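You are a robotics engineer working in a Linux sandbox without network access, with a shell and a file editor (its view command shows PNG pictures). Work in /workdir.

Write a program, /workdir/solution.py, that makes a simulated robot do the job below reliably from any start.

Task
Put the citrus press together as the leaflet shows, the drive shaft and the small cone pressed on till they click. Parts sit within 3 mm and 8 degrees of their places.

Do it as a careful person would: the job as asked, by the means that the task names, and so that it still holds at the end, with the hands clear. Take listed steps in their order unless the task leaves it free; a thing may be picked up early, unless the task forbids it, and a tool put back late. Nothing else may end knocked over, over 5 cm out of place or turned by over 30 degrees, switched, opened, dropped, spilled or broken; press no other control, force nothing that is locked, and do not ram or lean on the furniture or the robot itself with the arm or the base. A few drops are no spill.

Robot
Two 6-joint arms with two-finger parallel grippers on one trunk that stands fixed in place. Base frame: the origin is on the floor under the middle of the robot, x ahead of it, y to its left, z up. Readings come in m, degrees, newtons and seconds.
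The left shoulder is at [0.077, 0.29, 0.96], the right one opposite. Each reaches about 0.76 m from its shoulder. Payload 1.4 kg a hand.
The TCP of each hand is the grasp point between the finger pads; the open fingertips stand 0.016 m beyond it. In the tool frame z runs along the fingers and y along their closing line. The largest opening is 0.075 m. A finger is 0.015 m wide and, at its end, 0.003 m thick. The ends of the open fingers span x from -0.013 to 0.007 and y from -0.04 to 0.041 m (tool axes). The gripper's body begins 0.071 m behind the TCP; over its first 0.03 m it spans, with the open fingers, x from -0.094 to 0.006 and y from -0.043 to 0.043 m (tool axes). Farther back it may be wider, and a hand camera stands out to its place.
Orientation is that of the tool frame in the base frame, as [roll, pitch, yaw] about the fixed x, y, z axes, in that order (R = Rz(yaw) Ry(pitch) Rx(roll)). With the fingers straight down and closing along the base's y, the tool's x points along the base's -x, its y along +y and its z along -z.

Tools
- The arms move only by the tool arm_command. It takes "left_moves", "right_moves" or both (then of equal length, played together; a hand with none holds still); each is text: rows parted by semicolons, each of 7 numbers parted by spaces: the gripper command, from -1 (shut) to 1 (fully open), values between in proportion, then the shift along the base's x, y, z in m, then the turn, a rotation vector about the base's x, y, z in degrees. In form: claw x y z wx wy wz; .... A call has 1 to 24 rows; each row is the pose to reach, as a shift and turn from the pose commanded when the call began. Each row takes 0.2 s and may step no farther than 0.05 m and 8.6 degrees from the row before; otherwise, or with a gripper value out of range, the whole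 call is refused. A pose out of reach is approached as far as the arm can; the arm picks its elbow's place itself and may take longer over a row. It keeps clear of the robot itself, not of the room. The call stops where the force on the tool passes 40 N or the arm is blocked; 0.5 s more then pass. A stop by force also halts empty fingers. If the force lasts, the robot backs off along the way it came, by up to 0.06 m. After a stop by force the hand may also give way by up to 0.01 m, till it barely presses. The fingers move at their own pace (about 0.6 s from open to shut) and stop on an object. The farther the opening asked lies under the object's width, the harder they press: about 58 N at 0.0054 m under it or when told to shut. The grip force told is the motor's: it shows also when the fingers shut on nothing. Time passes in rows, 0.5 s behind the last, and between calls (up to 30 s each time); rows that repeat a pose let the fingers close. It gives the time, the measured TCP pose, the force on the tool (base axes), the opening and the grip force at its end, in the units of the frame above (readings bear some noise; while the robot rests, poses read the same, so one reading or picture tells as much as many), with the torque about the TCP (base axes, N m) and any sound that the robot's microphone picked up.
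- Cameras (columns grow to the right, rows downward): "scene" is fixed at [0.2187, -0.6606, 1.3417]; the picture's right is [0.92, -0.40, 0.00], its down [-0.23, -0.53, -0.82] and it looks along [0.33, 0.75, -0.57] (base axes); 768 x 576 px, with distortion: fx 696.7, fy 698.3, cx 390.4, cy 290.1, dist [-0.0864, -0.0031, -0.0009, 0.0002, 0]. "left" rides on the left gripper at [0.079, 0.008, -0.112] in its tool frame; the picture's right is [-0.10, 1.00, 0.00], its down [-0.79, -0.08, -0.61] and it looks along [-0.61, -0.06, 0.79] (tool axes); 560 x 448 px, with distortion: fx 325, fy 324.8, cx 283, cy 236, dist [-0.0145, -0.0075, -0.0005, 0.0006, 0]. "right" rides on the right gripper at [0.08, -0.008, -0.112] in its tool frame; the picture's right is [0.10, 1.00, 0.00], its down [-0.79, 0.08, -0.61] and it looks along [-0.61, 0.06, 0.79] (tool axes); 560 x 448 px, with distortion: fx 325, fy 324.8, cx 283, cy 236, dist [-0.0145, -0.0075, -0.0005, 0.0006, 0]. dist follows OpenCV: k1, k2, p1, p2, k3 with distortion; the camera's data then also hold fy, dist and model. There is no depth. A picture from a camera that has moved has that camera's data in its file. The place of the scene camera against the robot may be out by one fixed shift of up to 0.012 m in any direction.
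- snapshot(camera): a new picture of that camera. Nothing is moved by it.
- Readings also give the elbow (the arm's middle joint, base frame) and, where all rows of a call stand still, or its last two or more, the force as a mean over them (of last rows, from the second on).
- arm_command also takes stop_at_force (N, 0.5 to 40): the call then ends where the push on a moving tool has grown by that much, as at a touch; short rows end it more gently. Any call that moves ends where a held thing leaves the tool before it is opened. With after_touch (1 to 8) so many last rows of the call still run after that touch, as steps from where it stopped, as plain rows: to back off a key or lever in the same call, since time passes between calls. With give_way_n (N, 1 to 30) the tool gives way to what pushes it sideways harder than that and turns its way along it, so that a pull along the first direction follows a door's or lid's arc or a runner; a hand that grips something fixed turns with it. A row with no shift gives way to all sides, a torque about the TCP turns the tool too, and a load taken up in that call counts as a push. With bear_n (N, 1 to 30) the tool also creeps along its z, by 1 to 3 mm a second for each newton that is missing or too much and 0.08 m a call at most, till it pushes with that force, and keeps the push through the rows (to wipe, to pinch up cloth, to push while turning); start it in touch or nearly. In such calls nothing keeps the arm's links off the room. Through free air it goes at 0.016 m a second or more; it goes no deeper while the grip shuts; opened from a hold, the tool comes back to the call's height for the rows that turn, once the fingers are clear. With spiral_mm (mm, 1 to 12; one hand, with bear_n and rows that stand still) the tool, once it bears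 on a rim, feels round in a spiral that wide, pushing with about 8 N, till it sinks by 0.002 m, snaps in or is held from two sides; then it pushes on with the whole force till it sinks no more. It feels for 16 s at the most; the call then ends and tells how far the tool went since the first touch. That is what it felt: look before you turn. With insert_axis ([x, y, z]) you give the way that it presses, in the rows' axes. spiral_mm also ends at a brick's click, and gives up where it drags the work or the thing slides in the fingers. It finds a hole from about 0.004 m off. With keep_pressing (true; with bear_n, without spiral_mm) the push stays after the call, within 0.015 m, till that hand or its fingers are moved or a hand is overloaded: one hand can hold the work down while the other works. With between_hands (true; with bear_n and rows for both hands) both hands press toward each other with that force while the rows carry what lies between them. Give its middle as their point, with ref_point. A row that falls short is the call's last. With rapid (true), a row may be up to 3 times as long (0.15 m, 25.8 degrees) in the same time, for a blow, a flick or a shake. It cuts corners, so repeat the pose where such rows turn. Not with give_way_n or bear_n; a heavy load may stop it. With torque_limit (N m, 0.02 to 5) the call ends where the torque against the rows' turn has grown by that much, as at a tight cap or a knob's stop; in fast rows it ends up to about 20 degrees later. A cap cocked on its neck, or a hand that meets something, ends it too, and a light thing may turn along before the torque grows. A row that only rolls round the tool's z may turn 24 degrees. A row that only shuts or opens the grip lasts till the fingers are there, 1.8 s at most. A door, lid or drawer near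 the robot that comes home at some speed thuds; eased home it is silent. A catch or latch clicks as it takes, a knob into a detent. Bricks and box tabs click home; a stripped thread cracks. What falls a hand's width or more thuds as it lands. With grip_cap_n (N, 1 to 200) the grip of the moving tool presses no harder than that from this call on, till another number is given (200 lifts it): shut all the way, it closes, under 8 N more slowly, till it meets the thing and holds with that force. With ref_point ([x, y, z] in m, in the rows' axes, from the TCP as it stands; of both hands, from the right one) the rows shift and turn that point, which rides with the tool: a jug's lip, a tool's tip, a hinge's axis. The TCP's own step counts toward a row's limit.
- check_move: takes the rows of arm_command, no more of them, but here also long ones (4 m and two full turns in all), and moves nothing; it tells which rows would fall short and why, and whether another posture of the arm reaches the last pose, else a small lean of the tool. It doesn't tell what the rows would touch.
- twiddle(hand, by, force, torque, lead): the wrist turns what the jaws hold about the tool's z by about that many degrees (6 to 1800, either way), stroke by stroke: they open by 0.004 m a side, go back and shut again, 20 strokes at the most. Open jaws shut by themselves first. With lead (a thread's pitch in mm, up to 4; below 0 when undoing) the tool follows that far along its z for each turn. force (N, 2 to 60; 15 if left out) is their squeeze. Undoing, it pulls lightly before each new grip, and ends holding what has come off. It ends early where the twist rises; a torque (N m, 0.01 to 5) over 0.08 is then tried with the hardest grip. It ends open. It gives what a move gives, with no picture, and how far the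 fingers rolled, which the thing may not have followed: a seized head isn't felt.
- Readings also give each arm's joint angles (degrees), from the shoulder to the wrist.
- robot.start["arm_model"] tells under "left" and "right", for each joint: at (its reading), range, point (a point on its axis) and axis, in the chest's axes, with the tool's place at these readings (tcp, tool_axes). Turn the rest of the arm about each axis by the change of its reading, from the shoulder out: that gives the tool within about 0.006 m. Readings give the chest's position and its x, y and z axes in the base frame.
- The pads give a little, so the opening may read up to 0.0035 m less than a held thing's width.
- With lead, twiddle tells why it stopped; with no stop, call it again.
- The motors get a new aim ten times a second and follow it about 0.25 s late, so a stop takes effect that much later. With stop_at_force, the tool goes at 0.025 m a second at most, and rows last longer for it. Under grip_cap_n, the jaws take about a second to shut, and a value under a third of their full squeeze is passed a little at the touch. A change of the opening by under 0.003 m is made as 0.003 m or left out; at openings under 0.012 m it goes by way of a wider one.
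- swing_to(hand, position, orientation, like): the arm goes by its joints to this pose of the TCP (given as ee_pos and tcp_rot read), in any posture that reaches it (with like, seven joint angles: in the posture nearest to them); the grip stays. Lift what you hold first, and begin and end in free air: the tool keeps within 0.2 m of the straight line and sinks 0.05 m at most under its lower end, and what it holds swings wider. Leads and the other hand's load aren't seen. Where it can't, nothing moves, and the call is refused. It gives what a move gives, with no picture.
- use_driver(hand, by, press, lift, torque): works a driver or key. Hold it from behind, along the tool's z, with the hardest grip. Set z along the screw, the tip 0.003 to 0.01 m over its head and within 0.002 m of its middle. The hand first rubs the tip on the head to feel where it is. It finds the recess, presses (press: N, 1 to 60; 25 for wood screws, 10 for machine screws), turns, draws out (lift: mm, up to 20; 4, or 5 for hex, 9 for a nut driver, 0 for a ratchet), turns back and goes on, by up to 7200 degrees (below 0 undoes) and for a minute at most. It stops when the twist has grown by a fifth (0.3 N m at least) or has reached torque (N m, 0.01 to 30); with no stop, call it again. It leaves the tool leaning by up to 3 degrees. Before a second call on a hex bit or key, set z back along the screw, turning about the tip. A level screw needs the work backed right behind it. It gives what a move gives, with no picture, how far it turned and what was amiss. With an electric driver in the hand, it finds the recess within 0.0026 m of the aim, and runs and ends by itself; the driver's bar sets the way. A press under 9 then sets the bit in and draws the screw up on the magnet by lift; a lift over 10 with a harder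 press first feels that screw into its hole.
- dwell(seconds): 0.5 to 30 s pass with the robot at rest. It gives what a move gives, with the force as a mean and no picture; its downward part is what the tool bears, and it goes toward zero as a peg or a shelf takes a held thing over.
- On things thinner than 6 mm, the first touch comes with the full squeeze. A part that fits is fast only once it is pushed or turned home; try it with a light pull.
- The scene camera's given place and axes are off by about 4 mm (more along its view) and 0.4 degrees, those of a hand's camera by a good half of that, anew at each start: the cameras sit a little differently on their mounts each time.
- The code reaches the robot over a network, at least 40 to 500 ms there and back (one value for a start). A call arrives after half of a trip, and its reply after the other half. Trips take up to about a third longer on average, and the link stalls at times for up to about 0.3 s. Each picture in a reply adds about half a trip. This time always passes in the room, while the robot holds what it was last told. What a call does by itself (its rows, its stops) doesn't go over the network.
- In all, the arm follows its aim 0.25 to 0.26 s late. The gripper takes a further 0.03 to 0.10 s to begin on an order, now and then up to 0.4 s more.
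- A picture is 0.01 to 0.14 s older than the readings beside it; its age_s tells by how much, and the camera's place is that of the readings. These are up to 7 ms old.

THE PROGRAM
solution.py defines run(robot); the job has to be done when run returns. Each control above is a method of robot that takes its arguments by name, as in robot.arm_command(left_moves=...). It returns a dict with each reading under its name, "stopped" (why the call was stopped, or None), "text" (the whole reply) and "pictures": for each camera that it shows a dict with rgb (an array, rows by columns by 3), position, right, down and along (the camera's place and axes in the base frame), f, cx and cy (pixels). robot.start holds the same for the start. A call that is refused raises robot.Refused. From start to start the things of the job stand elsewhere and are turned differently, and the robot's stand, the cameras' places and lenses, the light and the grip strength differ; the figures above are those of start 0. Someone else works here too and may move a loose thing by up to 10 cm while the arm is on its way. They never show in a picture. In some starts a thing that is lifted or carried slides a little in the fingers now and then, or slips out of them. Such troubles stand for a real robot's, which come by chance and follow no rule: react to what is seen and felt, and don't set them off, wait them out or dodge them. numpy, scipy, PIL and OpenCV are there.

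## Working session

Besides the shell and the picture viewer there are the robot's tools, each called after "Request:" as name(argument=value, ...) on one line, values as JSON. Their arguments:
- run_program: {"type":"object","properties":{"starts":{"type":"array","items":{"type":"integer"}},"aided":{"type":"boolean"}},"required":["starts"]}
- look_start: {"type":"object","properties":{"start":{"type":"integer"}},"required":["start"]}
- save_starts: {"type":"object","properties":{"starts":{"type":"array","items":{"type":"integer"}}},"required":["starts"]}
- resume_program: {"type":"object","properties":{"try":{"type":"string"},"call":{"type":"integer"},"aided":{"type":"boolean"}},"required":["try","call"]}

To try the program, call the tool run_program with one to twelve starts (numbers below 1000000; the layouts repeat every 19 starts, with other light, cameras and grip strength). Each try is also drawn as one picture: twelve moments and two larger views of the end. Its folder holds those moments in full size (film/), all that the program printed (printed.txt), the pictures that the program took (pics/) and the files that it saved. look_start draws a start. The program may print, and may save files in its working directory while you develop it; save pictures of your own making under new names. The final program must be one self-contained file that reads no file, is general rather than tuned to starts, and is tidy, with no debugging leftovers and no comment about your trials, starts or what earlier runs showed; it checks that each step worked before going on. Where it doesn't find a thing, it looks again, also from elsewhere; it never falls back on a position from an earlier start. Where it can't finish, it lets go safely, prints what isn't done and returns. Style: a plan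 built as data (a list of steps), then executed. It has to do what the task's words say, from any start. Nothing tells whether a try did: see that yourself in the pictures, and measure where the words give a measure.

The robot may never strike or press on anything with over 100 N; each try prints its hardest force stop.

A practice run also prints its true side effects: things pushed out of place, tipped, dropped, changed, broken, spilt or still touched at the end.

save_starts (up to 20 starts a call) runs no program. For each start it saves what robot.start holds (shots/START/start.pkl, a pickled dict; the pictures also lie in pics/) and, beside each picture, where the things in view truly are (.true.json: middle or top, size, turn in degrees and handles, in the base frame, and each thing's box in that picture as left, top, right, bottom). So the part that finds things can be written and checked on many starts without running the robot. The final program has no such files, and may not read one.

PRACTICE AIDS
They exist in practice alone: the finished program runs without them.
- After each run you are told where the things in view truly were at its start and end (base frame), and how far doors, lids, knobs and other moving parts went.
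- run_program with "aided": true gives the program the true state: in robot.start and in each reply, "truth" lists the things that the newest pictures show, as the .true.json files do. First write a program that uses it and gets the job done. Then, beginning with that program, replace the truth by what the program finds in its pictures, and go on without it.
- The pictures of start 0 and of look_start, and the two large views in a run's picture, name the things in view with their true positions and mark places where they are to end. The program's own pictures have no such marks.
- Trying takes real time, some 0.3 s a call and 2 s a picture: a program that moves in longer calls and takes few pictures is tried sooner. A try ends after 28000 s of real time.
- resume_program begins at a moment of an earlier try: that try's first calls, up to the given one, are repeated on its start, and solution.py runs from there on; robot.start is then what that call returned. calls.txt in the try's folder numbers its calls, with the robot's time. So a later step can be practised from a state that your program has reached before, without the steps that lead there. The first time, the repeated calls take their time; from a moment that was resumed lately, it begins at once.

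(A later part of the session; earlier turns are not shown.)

```bash
cd /workdir && cp solution.py tmp/sol_010.py && grep -v "search . .* False" runs/010_start0/printed.txt | cut -c1-170 | head -235
```

```text
#0  v0 s 
#0   search s base (None, array([605.9, -60.7, 740. ]))
#0   search s strainer (None, array([ 638.5, -198.8,  740. ]))
#0   search s large cone (None, array([ 361. , -129.7,  740. ]))
#0   search s seal ring (None, array([ 406. , -212.5,  740. ]))
#0   search s small cone (None, array([495.9, -51.2, 740. ]))
#0   search s wiper (None, array([489.1,  48.1, 740. ]))
#0   search s shaft holder (None, array([412.8, 136.3, 740. ]))
#0   search s drive shaft ('shaft holder', array([412.8, 136.4, 745. ]))
#0   search s dust cover (None, array([ 508.7, -194.9,  740.1]))
#0   search s jug (None, array([636.7,  81.8, 740. ]))
#0   search s yoghurt dome (None, array([598.2, 261.3, 740. ]))
#0  v1 l covd 0.82(18.3) wipw 0.84(14.6) hols 1.12(13.5) conl 0.98(16.9) rins 0.96(18.4) shad 1.19(13.7) jugj 0.91(14.6) cons 0.87(16.1) basb 0.94(16.5) domy 0.96(12.1)
#0  v2 r strs 0.85(52.8) basb 0.99(53.2) covd 1.17(47.4) hols 1.02(46.7) rins 0.99(44.2) conl 1.00(42.4) wipw 0.92(49.0) shad 1.11(46.4) cons 0.96(47.9) domy 1.09(61.3)
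#3  v3 l basb 1.04(8.2) strs 0.93(9.7) covd 0.85(9.0) cons 0.99(7.7) jugj 0.99(7.8) rins 0.90(9.3)
#6  v4 r basb 1.08(12.2) strs 1.13(11.6) wipw 1.03(13.4) cons 1.03(12.8) jugj 0.86(12.9) hols 1.04(14.6) shad 0.98(14.5) domy 0.72(14.2) covd 1.22(11.9)
#6 SURVEY [ 333.8  691.7 -250.5  159.6] basb in None: [606.9 -62.  740.2] tilt 0.1 head -90.4 []
#6 PICK drive shaft right cost 2.4 yaw 32 lean 36 stop None
#8  v5 r jugj 0.90(5.5) shad 1.07(5.5) wipw 1.26(4.5) domy 0.81(7.6) hols 0.99(5.5)
#12  v6 r hols 1.06(2.7) wipw 1.23(2.7) jugj 0.93(3.7) shad 0.97(2.6) domy 0.71(4.2)
#22   thread 34.99999999999999 True [ 1.2 36.1  0.3]
#24  v7 r hols 1.11(1.5) wipw 1.26(1.1) jugj 0.94(1.3) shad 1.11(0.8) domy 0.90(1.7)
#24    in hand [20.6  0.1 39.3] lean 36.5 w 16.6 f 57.8
#28  v8 r basb 1.09(5.0) jugj 1.01(5.3) shad 1.01(0.1) strs 0.97(5.3) domy 0.78(5.3) wipw 1.27(4.6)
#28    in hand [20.6  0.  39.3] lean 36.5 w 16.6 f 58.3
#31   thread 21 True [ 0.6 20.2  0.2]
#32  v9 r basb 1.06(1.4) jugj 0.99(1.5) strs 0.96(1.4) shad 1.08(0.0) domy 0.81(1.5) wipw 1.46(1.4)
#32    in hand [20.6  0.  39.3] lean 36.6 w 16.6 f 58.2
#40   thread 10 True [ 1.5 11.   0.6]
#42   thread 3 True [1.7 2.6 0.4]
#43 r {'bear_n': 6} F [0.1, 0.3, 6.2] w 0.0166 58.1 
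#44 r {'bear_n': 12} F [-2.8, -1.7, 11.5] w 0.0166 57.7 
#45 r {'bear_n': 18} F [-8.7, -4.6, 16.0] w 0.0166 58.1 
#46 r {'bear_n': 24} F [-13.5, -5.5, 22.2] w 0.0166 58.0 ['heard: snap']
#50   home [ 4.7 -1.8  1.8]
#53  v10 r basb 1.17(2.7) jugj 1.09(2.8) shad 1.20(2.2) domy 0.77(2.6)
#53 DONE shad in base: [-0.3  0.5 49.5] tilt 0.1 head 89.5 t 106 real 147
#53 PICK seal ring right cost 2.9 yaw 14 lean 36 stop None
#56  v11 r covd 0.68(7.1) rins 0.84(6.9) strs 0.45(7.5) basb 0.80(6.7) conl 0.75(6.4) wipw 0.93(6.2) cons 0.96(6.5) jugj 0.71(6.6) domy 0.92(5.9)
#59  v12 r rins 0.85(0.8) strs 0.48(0.8) cons 0.93(0.8) conl 0.78(0.9) covd 0.67(0.7) basb 0.44(0.8) wipw 0.94(0.8) jugj 0.72(0.8) domy 0.75(0.8)
#63  v13 r strs 0.51(0.4) covd 0.76(0.3) basb 0.85(0.5) wipw 0.92(0.3) conl 0.86(0.1) cons 0.99(0.3) jugj 0.73(0.5) domy 0.90(0.6)
#63    in hand [ 6.5  0.  18.5] lean 35.9 w 27.8 f 0.9
#66  v14 r jugj 0.79(11.0) shad 1.02(10.6) strs 0.91(10.5) domy 0.54(11.2) basb 1.17(10.5)
#66    in hand [ 6.5 -0.  18.6] lean 35.9 w 27.8 f 0.6
#71   thread 98 True [ 0.7 94.8  0.1]
#72  v15 r basb 1.10(2.7) jugj 1.13(2.8) strs 1.04(2.7) shad 1.03(2.8) domy 0.73(3.1)
#72    in hand [ 6.5 -0.  18.6] lean 35.9 w 27.8 f 1.2
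#78   thread 87 True [ 1.5 84.4  0.2]
#81   thread 73.3 True [ 1.  73.9  0.2]
#82  v16 r basb 1.13(2.1) strs 1.03(2.2) jugj 1.14(2.0) rins 0.76(1.7) shad 0.92(2.2) domy 0.76(1.9)
#82    in hand [ 5.5  0.1 19.9] lean 34.8 w 28.5 f 4.3
#89   thread 62.3 True [ 1.3 63.1  0.1]
#96   thread 3 True [4.2 3.6 0.9]
#97 r {'bear_n': 3} F [-0.3, 0.1, 4.2] w 0.0285 3.2 
#98   home [ 4.7 -2.6  1.1]
#101  v17 r basb 1.21(3.3) jugj 1.21(3.5) strs 1.12(3.5) shad 1.00(3.3) rins 1.05(3.0) domy 0.77(3.4)
#101 DONE rins in base: [ 0.1  0.1 49. ] tilt 0.7 head 89.6 t 181 real 262
#101 PICK jug left cost 7.3 yaw -9 lean 36 stop (array([404.,   4.]), -75)
#105  v18 l jugj 1.05(4.5) basb 0.91(5.4) rins 0.78(4.4) domy 0.95(4.4)
#110  v19 l jugj 1.07(1.1) basb 0.86(1.0) domy 0.86(1.0)
#117  v20 l jugj 0.95(0.5) basb 1.13(0.4) rins 0.76(0.6) domy 0.91(1.2)
#117    in hand [20.4 -0.  37.6] lean 35.8 w 36.5 f 58.2
#122  v21 l jugj 0.82(0.2) conl 0.58(4.6) cons 1.04(4.9) covd 0.82(5.2)
#122   refit large cone 0.07
#122    in hand [20.4 -0.2 37.5] lean 35.7 w 36.5 f 57.9
#127   thread 3 True [0.9 2.  0.2]
#128 l {'bear_n': 3} F [-2.3, -0.1, 3.8] w 0.0365 57.9 
#129   home [0.8 1.3 0.3]
#131 PICK jug right cost 2.8 yaw 45 lean 43 stop None
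#135  v22 r basb 0.98(5.5) jugj 0.97(5.3) wipw 0.94(5.1) hols 1.09(5.2) cons 1.04(5.1) domy 0.88(5.4) rins 0.69(5.7) shad 0.79(5.7)
#135   refit jug 0.91
#140  v23 r jugj 0.74(1.0) basb 0.94(0.9) hols 0.98(0.9) wipw 0.66(0.9) cons 0.86(0.9) shad 1.16(0.9) rins 0.56(0.9) domy 0.77(0.8)
#140   refit jug 0.86
#144  v24 r jugj 0.83(0.9) wipw 0.64(0.9) hols 1.00(0.9) basb 0.97(0.9) cons 1.04(0.9) domy 0.73(1.2) rins 0.78(0.9) shad 0.92(0.9)
#144    in hand [24.4 -0.  35.4] lean 43.0 w 36.5 f 57.6
#148  v25 r jugj 0.79(0.1) basb 1.25(3.0) shad 0.81(2.9) domy 0.77(3.1)
#148    in hand [24.5 -0.1 35.4] lean 43.2 w 36.5 f 58.1
#158   thread 17.5 True [ 1.3 16.1  0.2]
#159  v26 r basb 0.88(1.0) jugj 0.75(0.1) rins 0.43(1.1) shad 0.99(1.1) strs 0.91(0.8) domy 0.80(1.5)
#159    in hand [24.5 -0.2 35.4] lean 43.2 w 36.5 f 58.9
#166   thread 6.5 True [0.5 6.1 0.4]
#167   thread 3 True [0.4 0.6 0.4]
#168 r {'bear_n': 3} F [-7.7, -2.9, 5.0] w 0.0365 57.7 
#169   home [0.9 0.5 0.2]
#172  v27 r basb 0.77(0.7) shad 1.15(0.7) jugj 0.90(1.3) domy 0.80(1.3)
#172 DONE jugj in base: [-0.8  0.4 50.4] tilt 0.4 head -3.7 t 310 real 427
#172 PICK strainer right cost 2.8 yaw 29 lean 43 stop None
#175  v28 r strs 0.96(1.3) basb 0.68(1.1) rins 0.40(1.1) jugj 0.77(1.1) shad 0.78(1.1) covd 1.09(1.3) domy 0.27(1.7)
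#178  v29 r strs 0.78(0.6) basb 0.73(0.6) covd 0.90(0.6) rins 0.07(0.6) shad 0.33(0.6) jugj 0.61(0.6)
#185  v30 r strs 0.86(0.3) basb 0.61(0.6) jugj 0.80(0.5) rins 0.34(0.5) shad 0.68(0.4) covd 0.93(0.4) domy 0.50(0.7)
#185    in hand [ 8.3  0.2 20. ] lean 43.2 w 25.9 f 57.9
#189  v31 r strs 0.87(0.3) basb 0.70(3.1) shad 1.13(3.0) jugj 0.88(3.1) domy 0.97(4.1)
#189    in hand [ 8.4  0.  19.9] lean 43.2 w 25.9 f 57.9
#192   thread 53 True [ 0.2 51.   0.2]
#193  v32 r strs 0.84(0.1) basb 0.71(0.7) jugj 0.90(0.5) rins 0.34(0.6) shad 1.09(0.6) domy 0.92(0.4)
#193    in hand [ 8.5  0.  19.8] lean 43.2 w 25.9 f 57.8
#195   thread 42 True [ 1.4 41.   0.5]
#198   thread 28.7 True [ 1.  26.5  0.2]
#199  v33 r strs 0.84(0.2) basb 0.73(0.7) jugj 0.87(0.7) rins 0.23(0.7) shad 0.78(0.7) domy 0.90(0.6)
#199    in hand [ 8.6 -0.  19.7] lean 43.2 w 25.9 f 58.1
#202   thread 17.7 True [ 0.6 16.6  0.3]
#204   thread 3 True [0.4 3.9 0.2]
#205 r {'bear_n': 3} F [0.4, 0.7, 4.4] w 0.0259 58.5 
#206   home [0.6 0.5 0.2]
#209  v34 r strs 0.93(1.5) shad 0.90(1.1) basb 0.49(1.3) jugj 0.47(1.1) domy 1.00(1.2)
#209 DONE strs in base: [ 0.2  0.6 94.8] tilt 0.6 head 74.9 t 364 real 505
#209 PICK wiper right cost 2.8 yaw 37 lean 43 stop None
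#212  v35 r wipw 1.13(2.6) basb 0.77(1.9) hols 1.15(2.5) strs 0.83(2.1) domy 0.92(2.4) jugj 1.22(2.0) cons 0.73(2.6)
#215  v36 r wipw 0.99(0.7) basb 0.78(0.8) hols 1.11(0.7) cons 0.86(0.7) strs 0.62(0.8) domy 0.88(0.7) jugj 1.05(0.8)
#220  v37 r wipw 1.08(0.3) basb 0.68(2.3) hols 1.16(2.1) strs 0.83(2.2) domy 0.90(2.6) cons 0.79(2.0) jugj 1.20(2.3) rins 0.33(2.3)
#220    in hand [18.   0.1 29. ] lean 43.3 w 22.7 f 57.8
#224  v38 r strs 0.97(2.4) wipw 1.04(0.1) shad 1.01(2.5) domy 0.86(4.5)
#224    in hand [17.9  0.  29.1] lean 43.2 w 22.7 f 57.4
#230   thread 32 True [ 0.7 28.8  0.2]
#231  v39 r strs 0.83(2.8) wipw 1.03(0.2) shad 0.79(2.8) domy 0.80(3.7) rins 0.26(2.8) basb 0.58(2.9) jugj 0.71(2.8)
#231    in hand [18.1  0.1 28.9] lean 43.4 w 22.7 f 57.9
#237   thread 21 True [ 0.7 18.2  0.3]
#240   thread 3 True [1.2 3.2 0.4]
#241 r {'bear_n': 3} F [0.6, -0.4, 3.3] w 0.0227 57.4 
#242   home [ 2.  -0.1  0.6]
#245  v40 r strs 0.93(1.4) wipw 1.01(0.8) domy 0.79(1.4) shad 0.95(1.4) basb 0.55(1.4) jugj 0.66(1.4)
#245 DONE wipw in base: [ -0.4   0.6 101. ] tilt 0.1 head 179.3 t 413 real 577
#245 PICK small cone right cost 3.2 yaw 15 lean 43 stop None
#248  v41 r basb 0.72(4.1) cons 0.93(2.8) strs 0.96(4.3) jugj 1.23(4.2) covd 0.84(2.4) rins 0.30(4.2) domy 0.81(4.8) shad 1.12(4.2) wipw 0.83(4.4)
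#252  v42 r cons 0.71(0.8) basb 0.71(1.0) covd 0.85(0.7) domy 0.90(0.9) rins 0.09(1.1) jugj 0.81(1.1)
#256  v43 r basb 0.76(0.4) cons 0.87(1.2) strs 0.57(0.2) covd 0.75(0.5) jugj 0.91(0.3) domy 0.88(0.8) rins 0.22(0.3) shad 0.96(0.3)
#256    in hand [ 8.4  0.  20.3] lean 43.3 w 40.3 f 57.5
#258  v44 r cons 1.00(0.5)
#258    in hand [ 8.1  0.1 20.7] lean 43.1 w 40.3 f 58.3
#260  v45 l cons 0.97(6.8) strs 0.98(7.0) covd 1.07(9.4) shad 0.81(7.1)
#261   socket cons in right: [ 8.1  0.1 20.7] tilt 136.8 head -59.3
#263  v46 r strs 0.85(6.6) wipw 0.98(6.7) cons 0.89(0.2) domy 0.83(8.9) shad 0.69(6.5) basb 0.56(6.5) jugj 0.79(6.5)
#263    in hand [ 8.   0.1 20.9] lean 42.9 w 40.3 f 57.9
#267   thread 20 True [ 1.2 18.9  0.2]
#268  v47 r strs 0.84(1.6) wipw 0.92(1.6) cons 0.86(0.1) domy 0.83(2.3) basb 0.62(1.6) rins 0.34(1.6) jugj 0.89(1.6) shad 0.54(1.6)
#268    in hand [ 8.   0.1 20.8] lean 43.1 w 40.3 f 58.1
#276   thread 9 True [ 2.  10.   0.9]
#279   thread 3 True [1.2 0.7 0.3]
#280 r {'bear_n': 6} F [1.5, -0.1, 4.9] w 0.0403 58.1 
#281 r {'bear_n': 12} F [-0.9, -2.9, 10.5] w 0.0403 57.9 
#282 r {'bear_n': 18} F [-5.3, -4.1, 13.6] w 0.0403 58.1 
#283 r {'bear_n': 24} F [-4.6, -1.0, 16.0] w 0.0403 57.6 
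#284 r {'bear_n': 30} F [-6.3, -0.9, 22.7] w 0.041 57.9 ['heard: snap']
#290   home [37.8  2.4  9.9]
#293  v48 r wipw 0.22(2.8) domy 0.89(5.8) strs 0.81(2.8) cons 0.70(4.4)
#293 DONE cons in base: [ -0.1   1.6 128.3] tilt 0.6 head 92.4 t 494 real 749
#293 PICK large cone right cost 2.5 yaw 29 lean 43 stop None
#296  v49 r covd 0.84(4.9) basb 0.68(9.7) strs 0.93(9.9) conl 0.68(4.5) hols 1.03(5.2) cons 0.54(9.9) rins 0.29(9.8) domy 1.04(6.2) wipw 0.77(9.9) jugj 0.98(9.8) shad 0.0
#300  v50 r conl 0.70(0.3) covd 0.88(0.4) hols 0.97(0.6) basb 0.84(0.3) strs 0.59(0.1) rins 0.33(0.2) jugj 0.38(0.2) shad 1.07(0.2) domy 0.78(0.7)
#306  v51 r covd 0.88(0.2) conl 0.86(1.1) hols 0.98(0.3) strs 0.85(0.6) basb 0.70(0.5) domy 1.06(0.7) cons 0.58(0.6) jugj 1.06(0.5) wipw 0.66(0.6)
#306    in hand [ 7.1 -0.  18.7] lean 42.4 w 56.6 f 58.0
#310  v52 r strs 0.83(2.0) cons 0.74(1.9) conl 0.87(0.1) wipw 0.22(2.0) domy 0.79(2.3)
#310    in hand [ 7.1 -0.1 18.6] lean 42.4 w 56.6 f 58.1
#315   thread 27 True [ 0.2 26.2  0.2]
#316  v53 r conl 0.89(0.0) wipw 0.21(2.0) domy 0.85(2.1) basb 0.28(1.9) jugj 0.64(2.0) strs 0.81(1.9) cons 0.71(2.0)
#316    in hand [ 7.1 -0.1 18.6] lean 42.3 w 56.6 f 57.7
#320   thread 16 True [ 0.3 16.2  0.2]
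#323   thread 3 True [2.4 2.8 0.6]
#324 r {'bear_n': 3} F [0.7, -0.9, 4.3] w 0.0566 57.8 
#325   home [ 3.8 -0.4  1.2]
#328  v54 r strs 0.77(3.4) conl 0.98(2.6) domy 0.82(4.6) wipw 0.17(3.3)
#328 DONE conl in base: [  0.    0.8 131.6] tilt 1.5 head 90.0 t 551 real 835
#328 PICK dust cover right cost 2.8 yaw 15 lean 50 stop None
#331  v55 r covd 0.89(4.1) wipw 0.65(5.6) rins 0.28(5.5) jugj 0.71(5.5) conl 0.88(5.6) cons 0.75(5.6) domy 0.65(5.3) shad 0.81(5.5) basb 0.55(5.4) strs 0.74(5.6)
#334  v56 r basb 0.60(0.6) covd 0.82(0.2) strs 1.00(0.5) rins 0.26(0.6) jugj 1.25(0.6) conl 0.74(0.5) cons 0.65(0.5) wipw 0.55(0.5) shad 0.85(0.6) domy 0.65(0.8)
#339  v57 r covd 0.84(0.2) conl 0.87(1.6) rins 0.24(1.5) wipw 0.88(1.5) jugj 0.58(1.5) cons 0.92(1.6) domy 0.70(1.4) shad 0.99(1.5) basb 0.54(1.4) strs 0.86(1.5)
#339    in hand [67.6  0.  68.1] lean 50.0 w 20.2 f 57.9
#342  v58 r covd 0.83(0.3) domy 0.80(5.8)
#342    in hand [67.8 -0.  67.9] lean 50.1 w 20.2 f 58.2
dust cover: the base is not where it was
#343  v59 r covd 0.82(0.0) domy 0.81(0.3)
#343    in hand [67.8 -0.  67.8] lean 50.1 w 20.2 f 58.2
#347  v60 l covd 0.70(9.0)
#348  v61 s domy 0.79(0.1)
#350  v62 l 
#351  v63 s domy 0.78(0.1)
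#353  v64 l hols 1.13(3.3)
#354  v65 s domy 0.79(0.1)
#356  v66 l covd 0.39(0.0)
#357  v67 s domy 0.60(0.0)
#359  v68 l hols 0.96(3.0) covd 0.44(4.2) domy 1.38(1.4)
#360  v69 s domy 0.76(0.1)
#362  v70 l covd 0.27(0.0)
#363  v71 s domy 0.74(0.0)
#365  v72 l 
#366  v73 s domy 0.82(0.0)
#368  v74 l hols 1.13(1.6)
#369  v75 s domy 0.81(0.0)
#371  v76 l covd 0.45(0.0)
#372  v77 s domy 0.60(0.0)
#374  v78 l hols 1.01(2.6) covd 0.44(4.3) domy 1.31(0.8)
#375  v79 s domy 0.77(0.0)
dust cover: the base is nowhere to be seen
#377  v80 r covd 0.95(0.6)
#377    in hand [67.5  0.  68.3] lean 49.8 w 20.2 f 57.5
#379  v81 l covd 0.62(4.6)
#380  v82 s domy 0.80(0.0)
#382  v83 l 
#383  v84 s domy 0.81(0.0)
#385  v85 l hols 1.13(2.0)
#386  v86 s domy 0.81(0.0)
#388  v87 l covd 0.40(0.0)
#389  v88 s domy 0.36(0.0)
#391  v89 l hols 0.95(2.6) covd 0.40(4.6) domy 1.35(1.2)
#392  v90 s domy 0.78(0.0)
#394  v91 l covd 0.64(6.7)
#395  v92 s domy 0.79(0.0)
#397  v93 l 
#398  v94 s domy 0.81(0.0)
#400  v95 l hols 1.15(1.6)
#401  v96 s domy 0.81(0.0)
#403  v97 l covd 0.44(0.0)
#404  v98 s domy 0.39(0.0)
#406  v99 l hols 0.98(2.2) covd 0.39(4.4) domy 1.33(0.9)
#407  v100 s domy 0.78(0.0)
dust cover: the base is nowhere to be seen
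#409  v101 r covd 0.95(0.3)
#409    in hand [67.4  0.1 68.6] lean 49.7 w 20.2 f 57.8
#411  v102 l covd 0.54(0.0)
#412  v103 s domy 0.79(0.0)
#414  v104 l 
#415  v105 s domy 0.79(0.0)
#417  v106 l hols 1.13(1.5)
#418  v107 s domy 0.76(0.0)
#420  v108 l covd 0.41(0.0)
#421  v109 s domy 0.55(0.0)
#423  v110 l hols 0.96(2.4) covd 0.38(4.0) domy 1.33(1.0)
#424  v111 s domy 0.79(0.0)
#426  v112 l covd 0.48(0.0)
#427  v113 s domy 0.79(0.0)
#429  v114 l 
#430  v115 s domy 0.80(0.0)
#432  v116 l hols 1.13(1.2)
#433  v117 s domy 0.78(0.0)
#435  v118 l covd 0.47(0.0)
```

```bash
cd /workdir; wc -l dev/src/*.py dev/hook.py; cat dev/src/10_math.py
```

```text
  156 dev/src/10_math.py
  187 dev/src/20_shapes.py
  171 dev/src/30_belief.py
  323 dev/src/40_vision.py
  242 dev/src/50_plan.py
  186 dev/src/60_rig.py
  422 dev/src/70_job.py
   64 dev/hook.py
 1751 total
"""Puts the citrus press together as its leaflet shows.

The arms' readings are too coarse for the fits, so the program keeps a Kalman
filter of the arms' errors and the parts' poses, and feeds it by fitting edge
models of the parts to the pictures. PLAN lists the assembly steps; each one is
picked, set in its place and then checked by eye.
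"""
import copy
from contextlib import suppress
from dataclasses import dataclass, replace

import cv2
import numpy as np
from scipy.spatial import ConvexHull
from scipy.spatial.transform import Rotation

MM = 0.001
DEG = np.pi / 180
X, Y, Z = np.eye(3)
TABLE = 0.74


# ---------------------------------------------------------------- poses

def pose(position=(0, 0, 0), rotvec=(0, 0, 0)):
    T = np.eye(4)
    T[:3, :3] = cv2.Rodrigues(np.array(rotvec, float))[0]
    T[:3, 3] = position
    return T


def turn(axis, degrees):
    return pose(rotvec=axis * degrees * DEG)


def rotvec(T):
    return Rotation.from_matrix(T[:3, :3]).as_rotvec()


def offset(T):
    """The shift and the rotation vector of a pose, as six numbers."""
    return np.r_[T[:3, 3], rotvec(T)]


def inverse(T):
    return np.linalg.inv(T)


def gap(start, end):
    """The shift and the turn from one pose to another, in the room's axes."""
    return np.r_[end[:3, 3] - start[:3, 3], rotvec(end @ inverse(start))]


def moved(T, step):
    return pose(T[:3, 3] + step[:3], step[3:]) @ pose(rotvec=rotvec(T))


def raised(T, height):
    return pose(height * Z) @ T


def carry(T, points):
    return points @ T[:3, :3].T + T[:3, 3]


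def adjoint(T):
    """Takes a small shift and turn from the frame T to the frame that T is given in."""
    A = np.zeros((6, 6))
    A[:3, :3] = A[3:, 3:] = T[:3, :3]
    A[:3, 3:] = np.cross(T[:3, 3], T[:3, :3].T).T
    return A


def heading(T):
    return np.arctan2(T[1, 0] - T[0, 1], T[0, 0] + T[1, 1]) / DEG


def upright(T):
    return pose(T[:3, 3], heading(T) * DEG * Z)


def tilt(T):
    return np.arccos(np.clip(T[2, 2], -1, 1)) / DEG


def wrap(degrees, period=360):
    return (degrees + period / 2) % period - period / 2


def variance(side, height, lean, spin):
    """Covariance of a pose from standard deviations in mm and degrees."""
    return np.diag(np.square([side * MM, side * MM, height * MM, lean * DEG, lean * DEG, spin * DEG]))


# ---------------------------------------------------------------- arm kinematics

SIDE = {'left': 1, 'right': -1}
OTHER = {'left': 'right', 'right': 'left'}
JOINT_LOW = np.array([-148, -88, 16, -88, 2, -118.0])
JOINT_HIGH = np.array([173, 118, 175, 88, 178, 118.0])
UPPER_ARM, FOREARM, WRIST = np.array([0, 0, 0.264]), np.array([0.245, 0, 0.06]), np.array([0, 0, -0.074])
FLANGE_TO_TCP = pose((-0.044, 0, -0.1663)) @ turn(Y, 180)
FULL_OPENING = 0.075


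def shoulder(hand):
    return np.array([0.06, 0.3 * SIDE[hand], 0.96])


def joint_axes(hand):
    return -SIDE[hand] * Z, Y, Y, Y, SIDE[hand] * X, SIDE[hand] * Z


def link_poses(hand, joints):
    """The frames of the six joints and of the TCP."""
    links = shoulder(hand), 0.02 * X, UPPER_ARM, FOREARM, WRIST, (0, 0, 0)
    frames = [np.eye(4)]
    for link, axis, angle in zip(links, joint_axes(hand), joints - np.array([0, 0, 90, 90, 90, 0])):
        frames.append(frames[-1] @ pose(link, axis * angle * DEG))
    return frames[1:] + [frames[-1] @ FLANGE_TO_TCP]


def joints_for(hand, tcp):
    """Joint angles for a TCP pose; out of reach, the elbow's angle falls below its range."""
    flange = tcp @ inverse(FLANGE_TO_TCP)
    wrist = flange[:3, 3] - shoulder(hand)
    swing = np.arctan2(wrist[1], wrist[0]) / DEG
    G = turn(Z, -swing) @ flange
    pitch, roll, spin = np.arctan2(G[0, 2], G[2, 2]), -np.arcsin(G[1, 2]), np.arctan2(G[1, 0], G[1, 1])
    out = np.hypot(wrist[0], wrist[1]) - 0.02 - WRIST[2] * np.sin(pitch)
    up = wrist[2] - WRIST[2] * np.cos(pitch)
    upper, fore = UPPER_ARM[2], np.linalg.norm(FOREARM)
    bend = np.arccos(np.clip((out ** 2 + up ** 2 - upper ** 2 - fore ** 2) / (2 * upper * fore), -1, 1))
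    lift = np.arctan2(out, up) - np.arctan2(fore * np.sin(bend), upper + fore * np.cos(bend))
    elbow = bend + np.arctan2(FOREARM[2], FOREARM[0])
    side = SIDE[hand]
    return np.array([-side * swing * DEG, lift, elbow, pitch + np.pi - lift - elbow,
                     np.pi / 2 + side * roll, side * spin]) / DEG


def joint_room(joints):
    """Degrees left to the nearest joint limit; an arm close to stretched counts as close to one."""
    room = np.minimum(joints - JOINT_LOW, JOINT_HIGH - joints)
    room[2] *= 0.4
    return room.min()


def hand_pose(position, yaw, lean):
    """Fingers down, closing across the direction yaw and leaning forward along it."""
    return pose(position, Z * yaw * DEG) @ turn(Y, 180 - lean)


def bearing(hand, point):
    return np.arctan2(point[1] - shoulder(hand)[1], point[0] - shoulder(hand)[0]) / DEG
```

```bash
cd /workdir; cat dev/src/20_shapes.py dev/src/30_belief.py
```

```text
# ---------------------------------------------------------------- shapes (given in mm)

def box(xs, ys, zs, yaw=0):
    return carry(turn(Z, yaw), np.array([(x, y, z) for x in xs for y in ys for z in zs], float))


def box_edges(*boxes):
    return [b[[i, i + k]] for b in boxes for i in range(8) for k in (1, 2, 4) if not i & k]


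def arc(radius, height, start, end, count):
    angles = np.linspace(start, end, count) * DEG
    return np.c_[radius * np.cos(angles), radius * np.sin(angles), np.full(count, height)]


class Shape:
    """A turned body with convex blocks on it.

    A row of the profile holds radius, height, how well that circle shows as an edge, and how
    well the outline from there to the next row does. Lines are further edges that show.
    """

    def __init__(self, profile=(), blocks=(), lines=(), clear=False, grow=0.0):
        rows = np.array(profile, float).reshape(-1, 4)
        self.profile, self.circle_weight, self.side_weight = rows[:, :2] * MM, rows[:, 2], rows[:, 3]
        steps = np.diff(self.profile, axis=0)
        self.normals = steps[:, ::-1] * (1, -1) / np.linalg.norm(steps, axis=1)[:, None]
        self.hulls = [ConvexHull(np.array(block) * MM) for block in blocks]
        self.planes = [np.unique(hull.equations.round(7), axis=0) for hull in self.hulls]
        self.segments = np.array([pair for line in lines for pair in zip(line[:-1], line[1:])]).reshape(-1, 2, 3) * MM
        self.clear, self.grow = clear, grow * MM
        corners = np.vstack([arc(r, z, 0, 315, 8) for r, z in self.profile] + [hull.points for hull in self.hulls])
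        self.middle = (corners.min(0) + corners.max(0)) / 2
        self.size = np.linalg.norm(corners - self.middle, axis=1).max()
        self.height = corners[:, 2].max()
        self.radius = self.profile[:, 0].max(initial=0)

    def edges(self, eye, spacing):
        """Points on the edges as seen from eye: places, directions, weights, and which are on lines."""
        found = []
        for (r, z), weight in zip(self.profile, self.circle_weight):
            if weight:
                points = arc(r, z, 0, 360, int(np.clip(2 * np.pi * r / spacing, 12, 100)) + 1)[1:]
                found.append((points, np.cross(Z, points) / r, weight, False))
        straight = [(a, b, 1.0, True) for a, b in self.segments]
        distance, azimuth = np.hypot(eye[0], eye[1]) + 1e-9, np.arctan2(eye[1], eye[0])
        for i in np.nonzero(self.side_weight)[0]:
            (r0, z0), (r1, z1), (nr, nz) = self.profile[i], self.profile[i + 1], self.normals[i]
            cosine = (r0 - nz * (eye[2] - z0) / nr) / distance
            if abs(cosine) < 1:
                for angle in azimuth + np.arccos(cosine) * np.array([1, -1]):
                    out = np.array([np.cos(angle), np.sin(angle), 0])
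                    straight.append((r0 * out + z0 * Z, r1 * out + z1 * Z, self.side_weight[i], False))
        for a, b, weight, is_line in straight:
            length = np.linalg.norm(b - a)
            count = int(np.clip(length / spacing * (1.4 if is_line else 1), 1, 24))
            along = (np.arange(count)[:, None] + 1) / (count + 1)
            found.append((a + along * (b - a), np.tile((b - a) / length, (count, 1)), weight, is_line))
        return (np.vstack([f[0] for f in found]), np.vstack([f[1] for f in found]),
                *(np.concatenate([np.full(len(f[0]), f[k]) for f in found]) for k in (2, 3)))

    def hides(self, points, eye):
        """Which of the points lie behind this shape, seen from eye."""
        length = np.linalg.norm(eye - points, axis=1)
        rays = (eye - points) / length[:, None]
        hit = np.zeros(len(points), bool)
        miss = np.linalg.norm(np.cross(self.middle - points, rays), axis=1)
        near = np.nonzero(miss < self.size + self.grow)[0]
        if len(near):
            with np.errstate(all='ignore'):
                if len(self.profile) and not self.clear:
                    hit[near] = self.profile_hit(points[near], rays[near])
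                for planes in self.planes:
                    rate = rays[near] @ planes[:, :3].T
                    t = (self.grow - 0.2 * MM - planes[:, 3] - points[near] @ planes[:, :3].T) / rate
                    enter = np.where(rate < 0, t, 0).max(1)
                    leave = np.where(rate >= 0, t, np.inf).min(1)
                    hit[near] |= (enter < leave) & (leave < length[near])
        return hit

    def profile_hit(self, points, rays):
        pp, pr, rr = ((a[:, :2] * b[:, :2]).sum(1) for a, b in ((points, points), (points, rays), (rays, rays)))
        outward = np.r_[self.normals[:1], self.normals[:-1] + self.normals[1:], self.normals[-1:]].clip(-1, 1)
        core = self.profile - 0.2 * MM * outward
        hit = np.zeros(len(points), bool)
        for (r0, z0), (r1, z1), nz in zip(core[:-1], core[1:], self.normals[:, 1]):
            if abs(nz) > 0.99:
                t = (z0 - points[:, 2]) / rays[:, 2]
                square = pp + 2 * t * pr + t * t * rr
                hit |= (t > 0.6 * MM) & ((square - r0 ** 2) * (square - r1 ** 2) < 0)
                continue
            slope = (r1 - r0) / (z1 - z0)
            e, g = r0 + slope * (points[:, 2] - z0), slope * rays[:, 2]
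            a, b, c = rr - g * g, pr - e * g, pp - e * e
            root = np.sqrt(b * b - a * c)
            for t in ((root - b) / a, (-root - b) / a):
                z = points[:, 2] + t * rays[:, 2]
                hit |= (t > 0.6 * MM) & ((z - z0) * (z - z1) < 0)
        return hit

    def distance(self, points):
        """Distance of each point from the surface, negative inside."""
        best = np.full(len(points), np.inf)
        if len(self.profile):
            spot = np.c_[np.hypot(points[:, 0], points[:, 1]), points[:, 2]][:, None]
            start, step = self.profile, np.roll(self.profile, -1, axis=0) - self.profile
            along = (((spot - start) * step).sum(2) / (step ** 2).sum(1)).clip(0, 1)
            best = np.linalg.norm(spot - start - along[..., None] * step, axis=2).min(1)
            with np.errstate(all='ignore'):
                level = (spot[..., 1] - start[:, 1]) / step[:, 1]
                crossed = (level >= 0) & (level < 1) & (start[:, 0] + level * step[:, 0] > spot[..., 0])
            best[crossed.sum(1) % 2 == 1] *= -1
        for planes in self.planes:
            best = np.minimum(best, (points @ planes[:, :3].T + planes[:, 3]).max(1))
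        return best

    def skin(self, spacing):
        """Points spread over the surface."""
        points = [arc(r, z, 0, 360, int(7 * r / spacing) + 3) for r, z in self.profile]
        for hull in self.hulls:
            for corners in hull.points[hull.simplices]:
                n = int(np.ptp(corners, axis=0).max() / spacing * 1.5) + 1
                points.append(np.array([(i, j, n - i - j) for i in range(n + 1) for j in range(n + 1 - i)]) @ corners / n)
        points = np.vstack(points)
        return points[np.unique(np.rint(points / spacing), axis=0, return_index=True)[1]]


def finger(side):
    def section(z, back, thick):
        return box((back, 7), (0, side * thick), (z,))
    tip, neck, knee, root = section(15.5, -5.5, 2.8), section(-11.4, -28, 7.5), section(-30, -46, 15), section(-57, -94, 26)
    outer = np.array([(6.5, 2.9, 14.6), (6.5, 7.5, -11.4), (7, 25.9, -57)]) * (1, side, 1)
    inner = np.array([(6.8, 0.4, 16.6), (-5.7, -0.3, 14.6), (-38.2, 1.2, -22)]) * (1, side, 1)
    return Shape(blocks=[np.r_[tip, neck], np.r_[neck, knee], np.r_[knee, root, section(-72, -94, 26)]],
                 lines=[outer, inner], grow=1.2)


FINGERS = {1: finger(1), -1: finger(-1)}
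PALM = Shape(blocks=[box((-94, 8), (-52, 52), (-100, -61)), box((-80, -8), (-36, 36), (-205, -100))], grow=2)
CAMERA = Shape(blocks=[box((72, 104), (-16, 16), (-140, -109)), box((-8, 80), (-6, 6), (-150, -135))], grow=2)
ARM_LINKS = {1: Shape(blocks=[box((-40, 40), (-45, 45), (-40, 304))], grow=8),
             2: Shape(blocks=[box((-40, 280), (-40, 40), (-10, 100))], grow=8),
             3: Shape(blocks=[box((-45, 45), (-40, 40), (-110, 35))], grow=8)}

STUB = box((-4, 4), (-4, 4), (50, 63))
LABEL = np.r_[arc(55.2, 16, -121, -59, 9), arc(55.2, 30, -59, -121, 9), arc(55.2, 16, -121, -121, 1)]
SQUARE = box((-5, 5), (-5, 5), (66.3, 90.3))
HANDLE = [box((48.5, 71.5), (-6.8, 6.8), (42, 49.8)), box((65.5, 71), (-6.8, 6.8), (12, 42))]
BLADES = [box(xs, (-1.4, 1.4), zs, yaw) for yaw in (0, 90, 180, 270)
          for xs, zs in (((12, 27), (15, 24)), ((14.6, 37), (0, 15)))]
WIPER_HOLE = arc(7.5, 27, 45, 405, 5)

SHAPES = {
    'base': Shape([(0, 0, 0, 0), (51, 0, 0, 0), (55.1, 6, 1, 1), (55.1, 40, 0, 1), (53, 50, 0, 1), (53, 57, 1, 0),
                   (50.3, 57, .5, 0), (48.7, 54.8, .5, 0), (48.7, 50, 1, 0), (0, 50, 0, 0)],
                  [STUB], box_edges(STUB) + [LABEL]),
    'shaft holder': Shape([(0, 0, 0, 0), (26, 0, 1, 1), (26, 5.2, 1, 0), (13.8, 5.2, 1, 1), (13.8, 22, 1, 0),
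                           (10.4, 22, 1, 0), (10.4, 5, 0, 0), (0, 5, 0, 0)]),
    'drive shaft': Shape([(0, 0, 0, 0), (9, 0, 1, 1), (9, 66.3, 1, 0), (0, 66.3, 0, 0)], [SQUARE], box_edges(SQUARE)),
    'seal ring': Shape([(9.7, 0, 0, 0), (15, 0.3, 1, 1), (15, 10.5, 1, 0), (9.6, 10.5, 1, 0), (9.6, 0.3, 1, 0)]),
    'jug': Shape([(15.7, 0, 0, 0), (48, 0, 0, 0), (48, 3.5, 1, 1), (48, 51.6, 1, 0), (45.3, 51.6, 1, 0),
                  (45.3, 3.5, 1, 0), (18.6, 3.5, 0, 1), (18.6, 43.6, 1, 0), (15.6, 43.6, 1, 0), (15.6, 3.5, 1, 0)],
                 HANDLE, box_edges(*HANDLE), clear=True),
    'strainer': Shape([(9.7, 0, 0, 0), (43.5, 0, 1, 0), (44.5, 7, 0, 0), (50.8, 7, 1, 1), (50.8, 23.7, 1, 0),
                       (48, 23.7, 1, 0), (48, 10, 1, 0), (40.4, 10, 1, 0), (40.4, 3, 0, 0), (13.2, 3, 1, 1),
                       (13.2, 18, 1, 0), (9.6, 18, 1, 0), (9.6, 0.1, 0, 0)]),
    'wiper': Shape([(5.4, 15, 0, 0), (12, 15, 1, 1), (12, 27, 1, 0), (5.4, 27, 0, 0)],
                   BLADES, box_edges(*BLADES) + [WIPER_HOLE]),
    'small cone': Shape([(0, 0, 0, 0), (24.5, 0, 1, 0), (24.5, 2.8, 1, 0), (21, 2.8, 1, 1), (21, 13.6, 1, .4),
                         (16.3, 23, 0, .4), (9.1, 33, 0, .4), (2.8, 38, 0, 0), (0, 38, 0, 0)]),
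    'large cone': Shape([(0, 0, 0, 0), (29, 0, 1, 1), (29, 12.2, 1, .4), (23.8, 26, 0, .4), (14.1, 41, 0, .4),
                         (3.5, 49.5, 0, 0), (0, 49.5, 0, 0)]),
    'dust cover': Shape([(0, 0, 0, 0), (45, 0, 1, 0), (47, 9, 0, 0), (51.3, 10.2, 1, 0), (47.3, 10.2, 1, 1),
                         (47.3, 62.2, 1, 1), (35, 78.3, 1, 0), (11, 78.3, 1, 1), (11, 92.4, 1, 0), (9.2, 94.4, 1, 0),
                         (0, 94.4, 0, 0)], clear=True),
    'yoghurt dome': Shape([(0, 0, 0, 0), (92.5, 0, .5, .5), (92.5, 49.5, 1, 0), (82, 63, 1, 0), (12.5, 63, 0, 1),
                           (12.5, 84, 1, 0), (0, 84, 0, 0)], clear=True),
}


def arm_bodies(hand, joints, tcp, opening):
    """The shapes of one arm with their poses."""
    links = link_poses(hand, joints)
    return ([(FINGERS[side], tcp @ pose(side * opening / 2 * Y)) for side in FINGERS] + [(PALM, tcp), (CAMERA, tcp)]
            + [(shape, links[i]) for i, shape in ARM_LINKS.items()])


# ---------------------------------------------------------------- what is known, and how well

JOINT_ERRORS = np.array([0.8, 1.2, 1.2, 2.5, 2.5, 2.5, 0.08]) * DEG
SWING_PLAY = 0.21 * DEG
PINCH = pose((0.002, 0, 0.01))
SAG = variance(2.5, 2.5, 0.5, 0.5)


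class Belief:
    """An iterated Kalman filter over a tree of frames.

    Each frame has a pose in its parent's frame and six error terms. The root of an arm has seven
    instead: the offsets of its joints and the play of the first one.
    """

    def __init__(self):
        self.parent, self.local, self.slot = {}, {}, {}
        self.joints, self.slack, self.opening = {}, {}, {}
        self.cov = np.zeros((0, 0))

    def copy(self):
        twin = copy.copy(self)
        twin.__dict__ = {key: value.copy() for key, value in self.__dict__.items()}
        return twin

    def put(self, name, parent, local, cov):
        """Adds a frame, or starts it afresh."""
        if name not in self.slot:
            self.slot[name] = slice(len(self.cov), len(self.cov) + len(cov))
            self.cov = np.pad(self.cov, (0, len(cov)))
        slot = self.slot[name]
        self.parent[name], self.local[name] = parent, local
        self.cov[slot] = self.cov[:, slot] = 0
        self.cov[slot, slot] = cov

    def forget(self, name):
        self.parent.pop(name, None)

    def knows(self, name):
        return name in self.parent and (self.parent[name] is None or self.knows(self.parent[name]))

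    def loosen(self, name, cov):
        self.cov[self.slot[name], self.slot[name]] += cov

    def add_arm(self, hand, tcp, opening):
        self.put(hand + ' arm', None, np.r_[np.zeros(6), SWING_PLAY], np.diag(JOINT_ERRORS ** 2))
        self.put(hand, hand + ' arm', np.eye(4), SAG)
        self.joints[hand], self.slack[hand], self.opening[hand] = joints_for(hand, tcp), 0.0, opening

    def follow(self, hand, tcp, opening):
        """Takes in new readings. The part of the error that depends on the posture fades with the motion."""
        joints = joints_for(hand, tcp)
        step = joints - self.joints[hand]
        self.opening[hand] = opening
        if np.abs(step).max() < 0.02:
            return
        slack = np.clip(self.slack[hand] - step[0] / 0.3, -0.5, 0.5)
        kept = np.exp(-0.5 * step @ step / 50 ** 2)
        slot = self.slot[hand]
        self.cov[slot] *= kept
        self.cov[:, slot] *= kept
        self.loosen(hand, SAG * (1 - kept ** 2) + variance(0.25 + 0.4 * abs(slack - self.slack[hand]), 0.25, 0.06, 0.1))
        rest = offset(self.local[hand]) * kept
        self.local[hand], self.joints[hand], self.slack[hand] = pose(rest[:3], rest[3:]), joints, slack

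    def joint_errors(self, hand):
        errors = self.local[hand + ' arm'] / DEG
        return errors[:6] + np.eye(6)[0] * errors[6] * self.slack[hand]

    def reading_for(self, hand, tcp):
        """The joint readings at which the TCP truly has this pose."""
        return joints_for(hand, tcp @ inverse(self.local[hand])) - self.joint_errors(hand)

    def tcp_at(self, hand, joints):
        return link_poses(hand, joints + self.joint_errors(hand))[-1] @ self.local[hand]

    def linearised(self, name):
        """A frame's pose in the room and how each error term moves it."""
        slope = np.zeros((6, len(self.cov)))
        if name is None:
            return np.eye(4), slope
        if name.endswith(' arm'):
            hand = name.split()[0]
            links = link_poses(hand, self.joints[hand] + self.joint_errors(hand))
            axes = np.array([T[:3, :3] @ axis for T, axis in zip(links, joint_axes(hand))])
            twists = np.c_[np.cross([T[:3, 3] for T in links[:6]], axes), axes]
            slope[:, self.slot[name]] = np.r_[twists, twists[:1] * self.slack[hand]].T
            return links[-1], slope
        T, slope = self.linearised(self.parent[name])
        T = T @ self.local[name]
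        slope[:, self.slot[name]] += adjoint(T)
        return T, slope

    def relative(self, name, frame):
        """The pose of name in frame, and how the error terms move it in its own axes."""
        (T, slope), (origin, origin_slope) = self.linearised(name), self.linearised(frame)
        return inverse(origin) @ T, adjoint(inverse(T)) @ (slope - origin_slope)

    def where(self, name, frame=None):
        if frame:
            return inverse(self.where(frame)) @ self.where(name)
        if name in SIDE:
            return self.tcp_at(name, self.joints[name])
        return np.eye(4) if name is None else self.where(self.parent[name]) @ self.local[name]

    def doubt(self, name, frame):
        slope = self.relative(name, frame)[1]
        return slope @ self.cov @ slope.T

    def attach(self, name, parent):
        """Lets a frame ride with another parent from now on."""
        local, slope = self.relative(name, parent)
        change = np.eye(len(self.cov))
        change[self.slot[name]] = slope
        self.parent[name], self.local[name], self.cov = parent, local, change @ self.cov @ change.T

    def respin(self, name, degrees):
        """Turns a frame about its own axis."""
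        change = np.eye(len(self.cov))
        change[self.slot[name], self.slot[name]] = adjoint(turn(Z, -degrees))
        self.local[name], self.cov = self.local[name] @ turn(Z, degrees), change @ self.cov @ change.T

    def grip(self, name, hand):
        """Lets a thing ride with the hand, whose fingers have centred it between them."""
        self.attach(name, hand)
        local = self.local[name] = self.local[name].copy()
        pinch = local[:3, 3] + local[:3, 2] * (inverse(local) @ PINCH)[2, 3]
        local[1, 3] -= pinch[1]
        self.loosen(name, variance(0.3, 0.3, 0.7, 1.5))

    def sliding(self, name, shift, pivot):
        """The doubt that comes of a held thing's sliding and pivoting between the pads."""
        change = adjoint(inverse(self.local[name]) @ PINCH)
        spreads = [shift * MM, 0.3 * MM, shift * MM, 0.2 * DEG, pivot * DEG, 0.2 * DEG]
        return change @ np.diag(np.square(spreads)) @ change.T

    def shifted(self, errors):
        twin = self.copy()
        for name in self.parent:
            e = errors[self.slot[name]]
            twin.local[name] = self.local[name] + e if len(e) == 7 else self.local[name] @ pose(e[:3], e[3:])
        return twin

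    def told(self, name, frame, at, info, pull=np.zeros(6), noise=np.zeros((6, 6)), rounds=3):
        """The belief after a measurement of name in frame, given in information form round the pose at.

        Also gives the squared Mahalanobis length of the change.
        """
        errors, result = np.zeros(len(self.cov)), self
        for _ in range(rounds):
            T, slope = result.relative(name, frame)
            cross = self.cov @ slope.T
            blend = np.linalg.inv(np.eye(6) + info @ (slope @ cross + noise))
            force = blend @ (pull - info @ (offset(inverse(at) @ T) - slope @ errors))
            errors = cross @ force
            result = self.shifted(errors)
        cov = self.cov - cross @ blend @ info @ cross.T
        result.cov = (cov + cov.T) / 2
        return result, force @ slope @ errors

    def things(self):
        return [name for name in SHAPES if self.knows(name)]

    def bodies(self):
        """Every shape that can hide or be hit, as (owner, shape, pose)."""
        found = [(name, SHAPES[name], self.where(name)) for name in self.things()]
        for hand, joints in self.joints.items():
            found += [(hand, shape, T) for shape, T in arm_bodies(hand, joints, self.where(hand), self.opening[hand])]
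        return found
```

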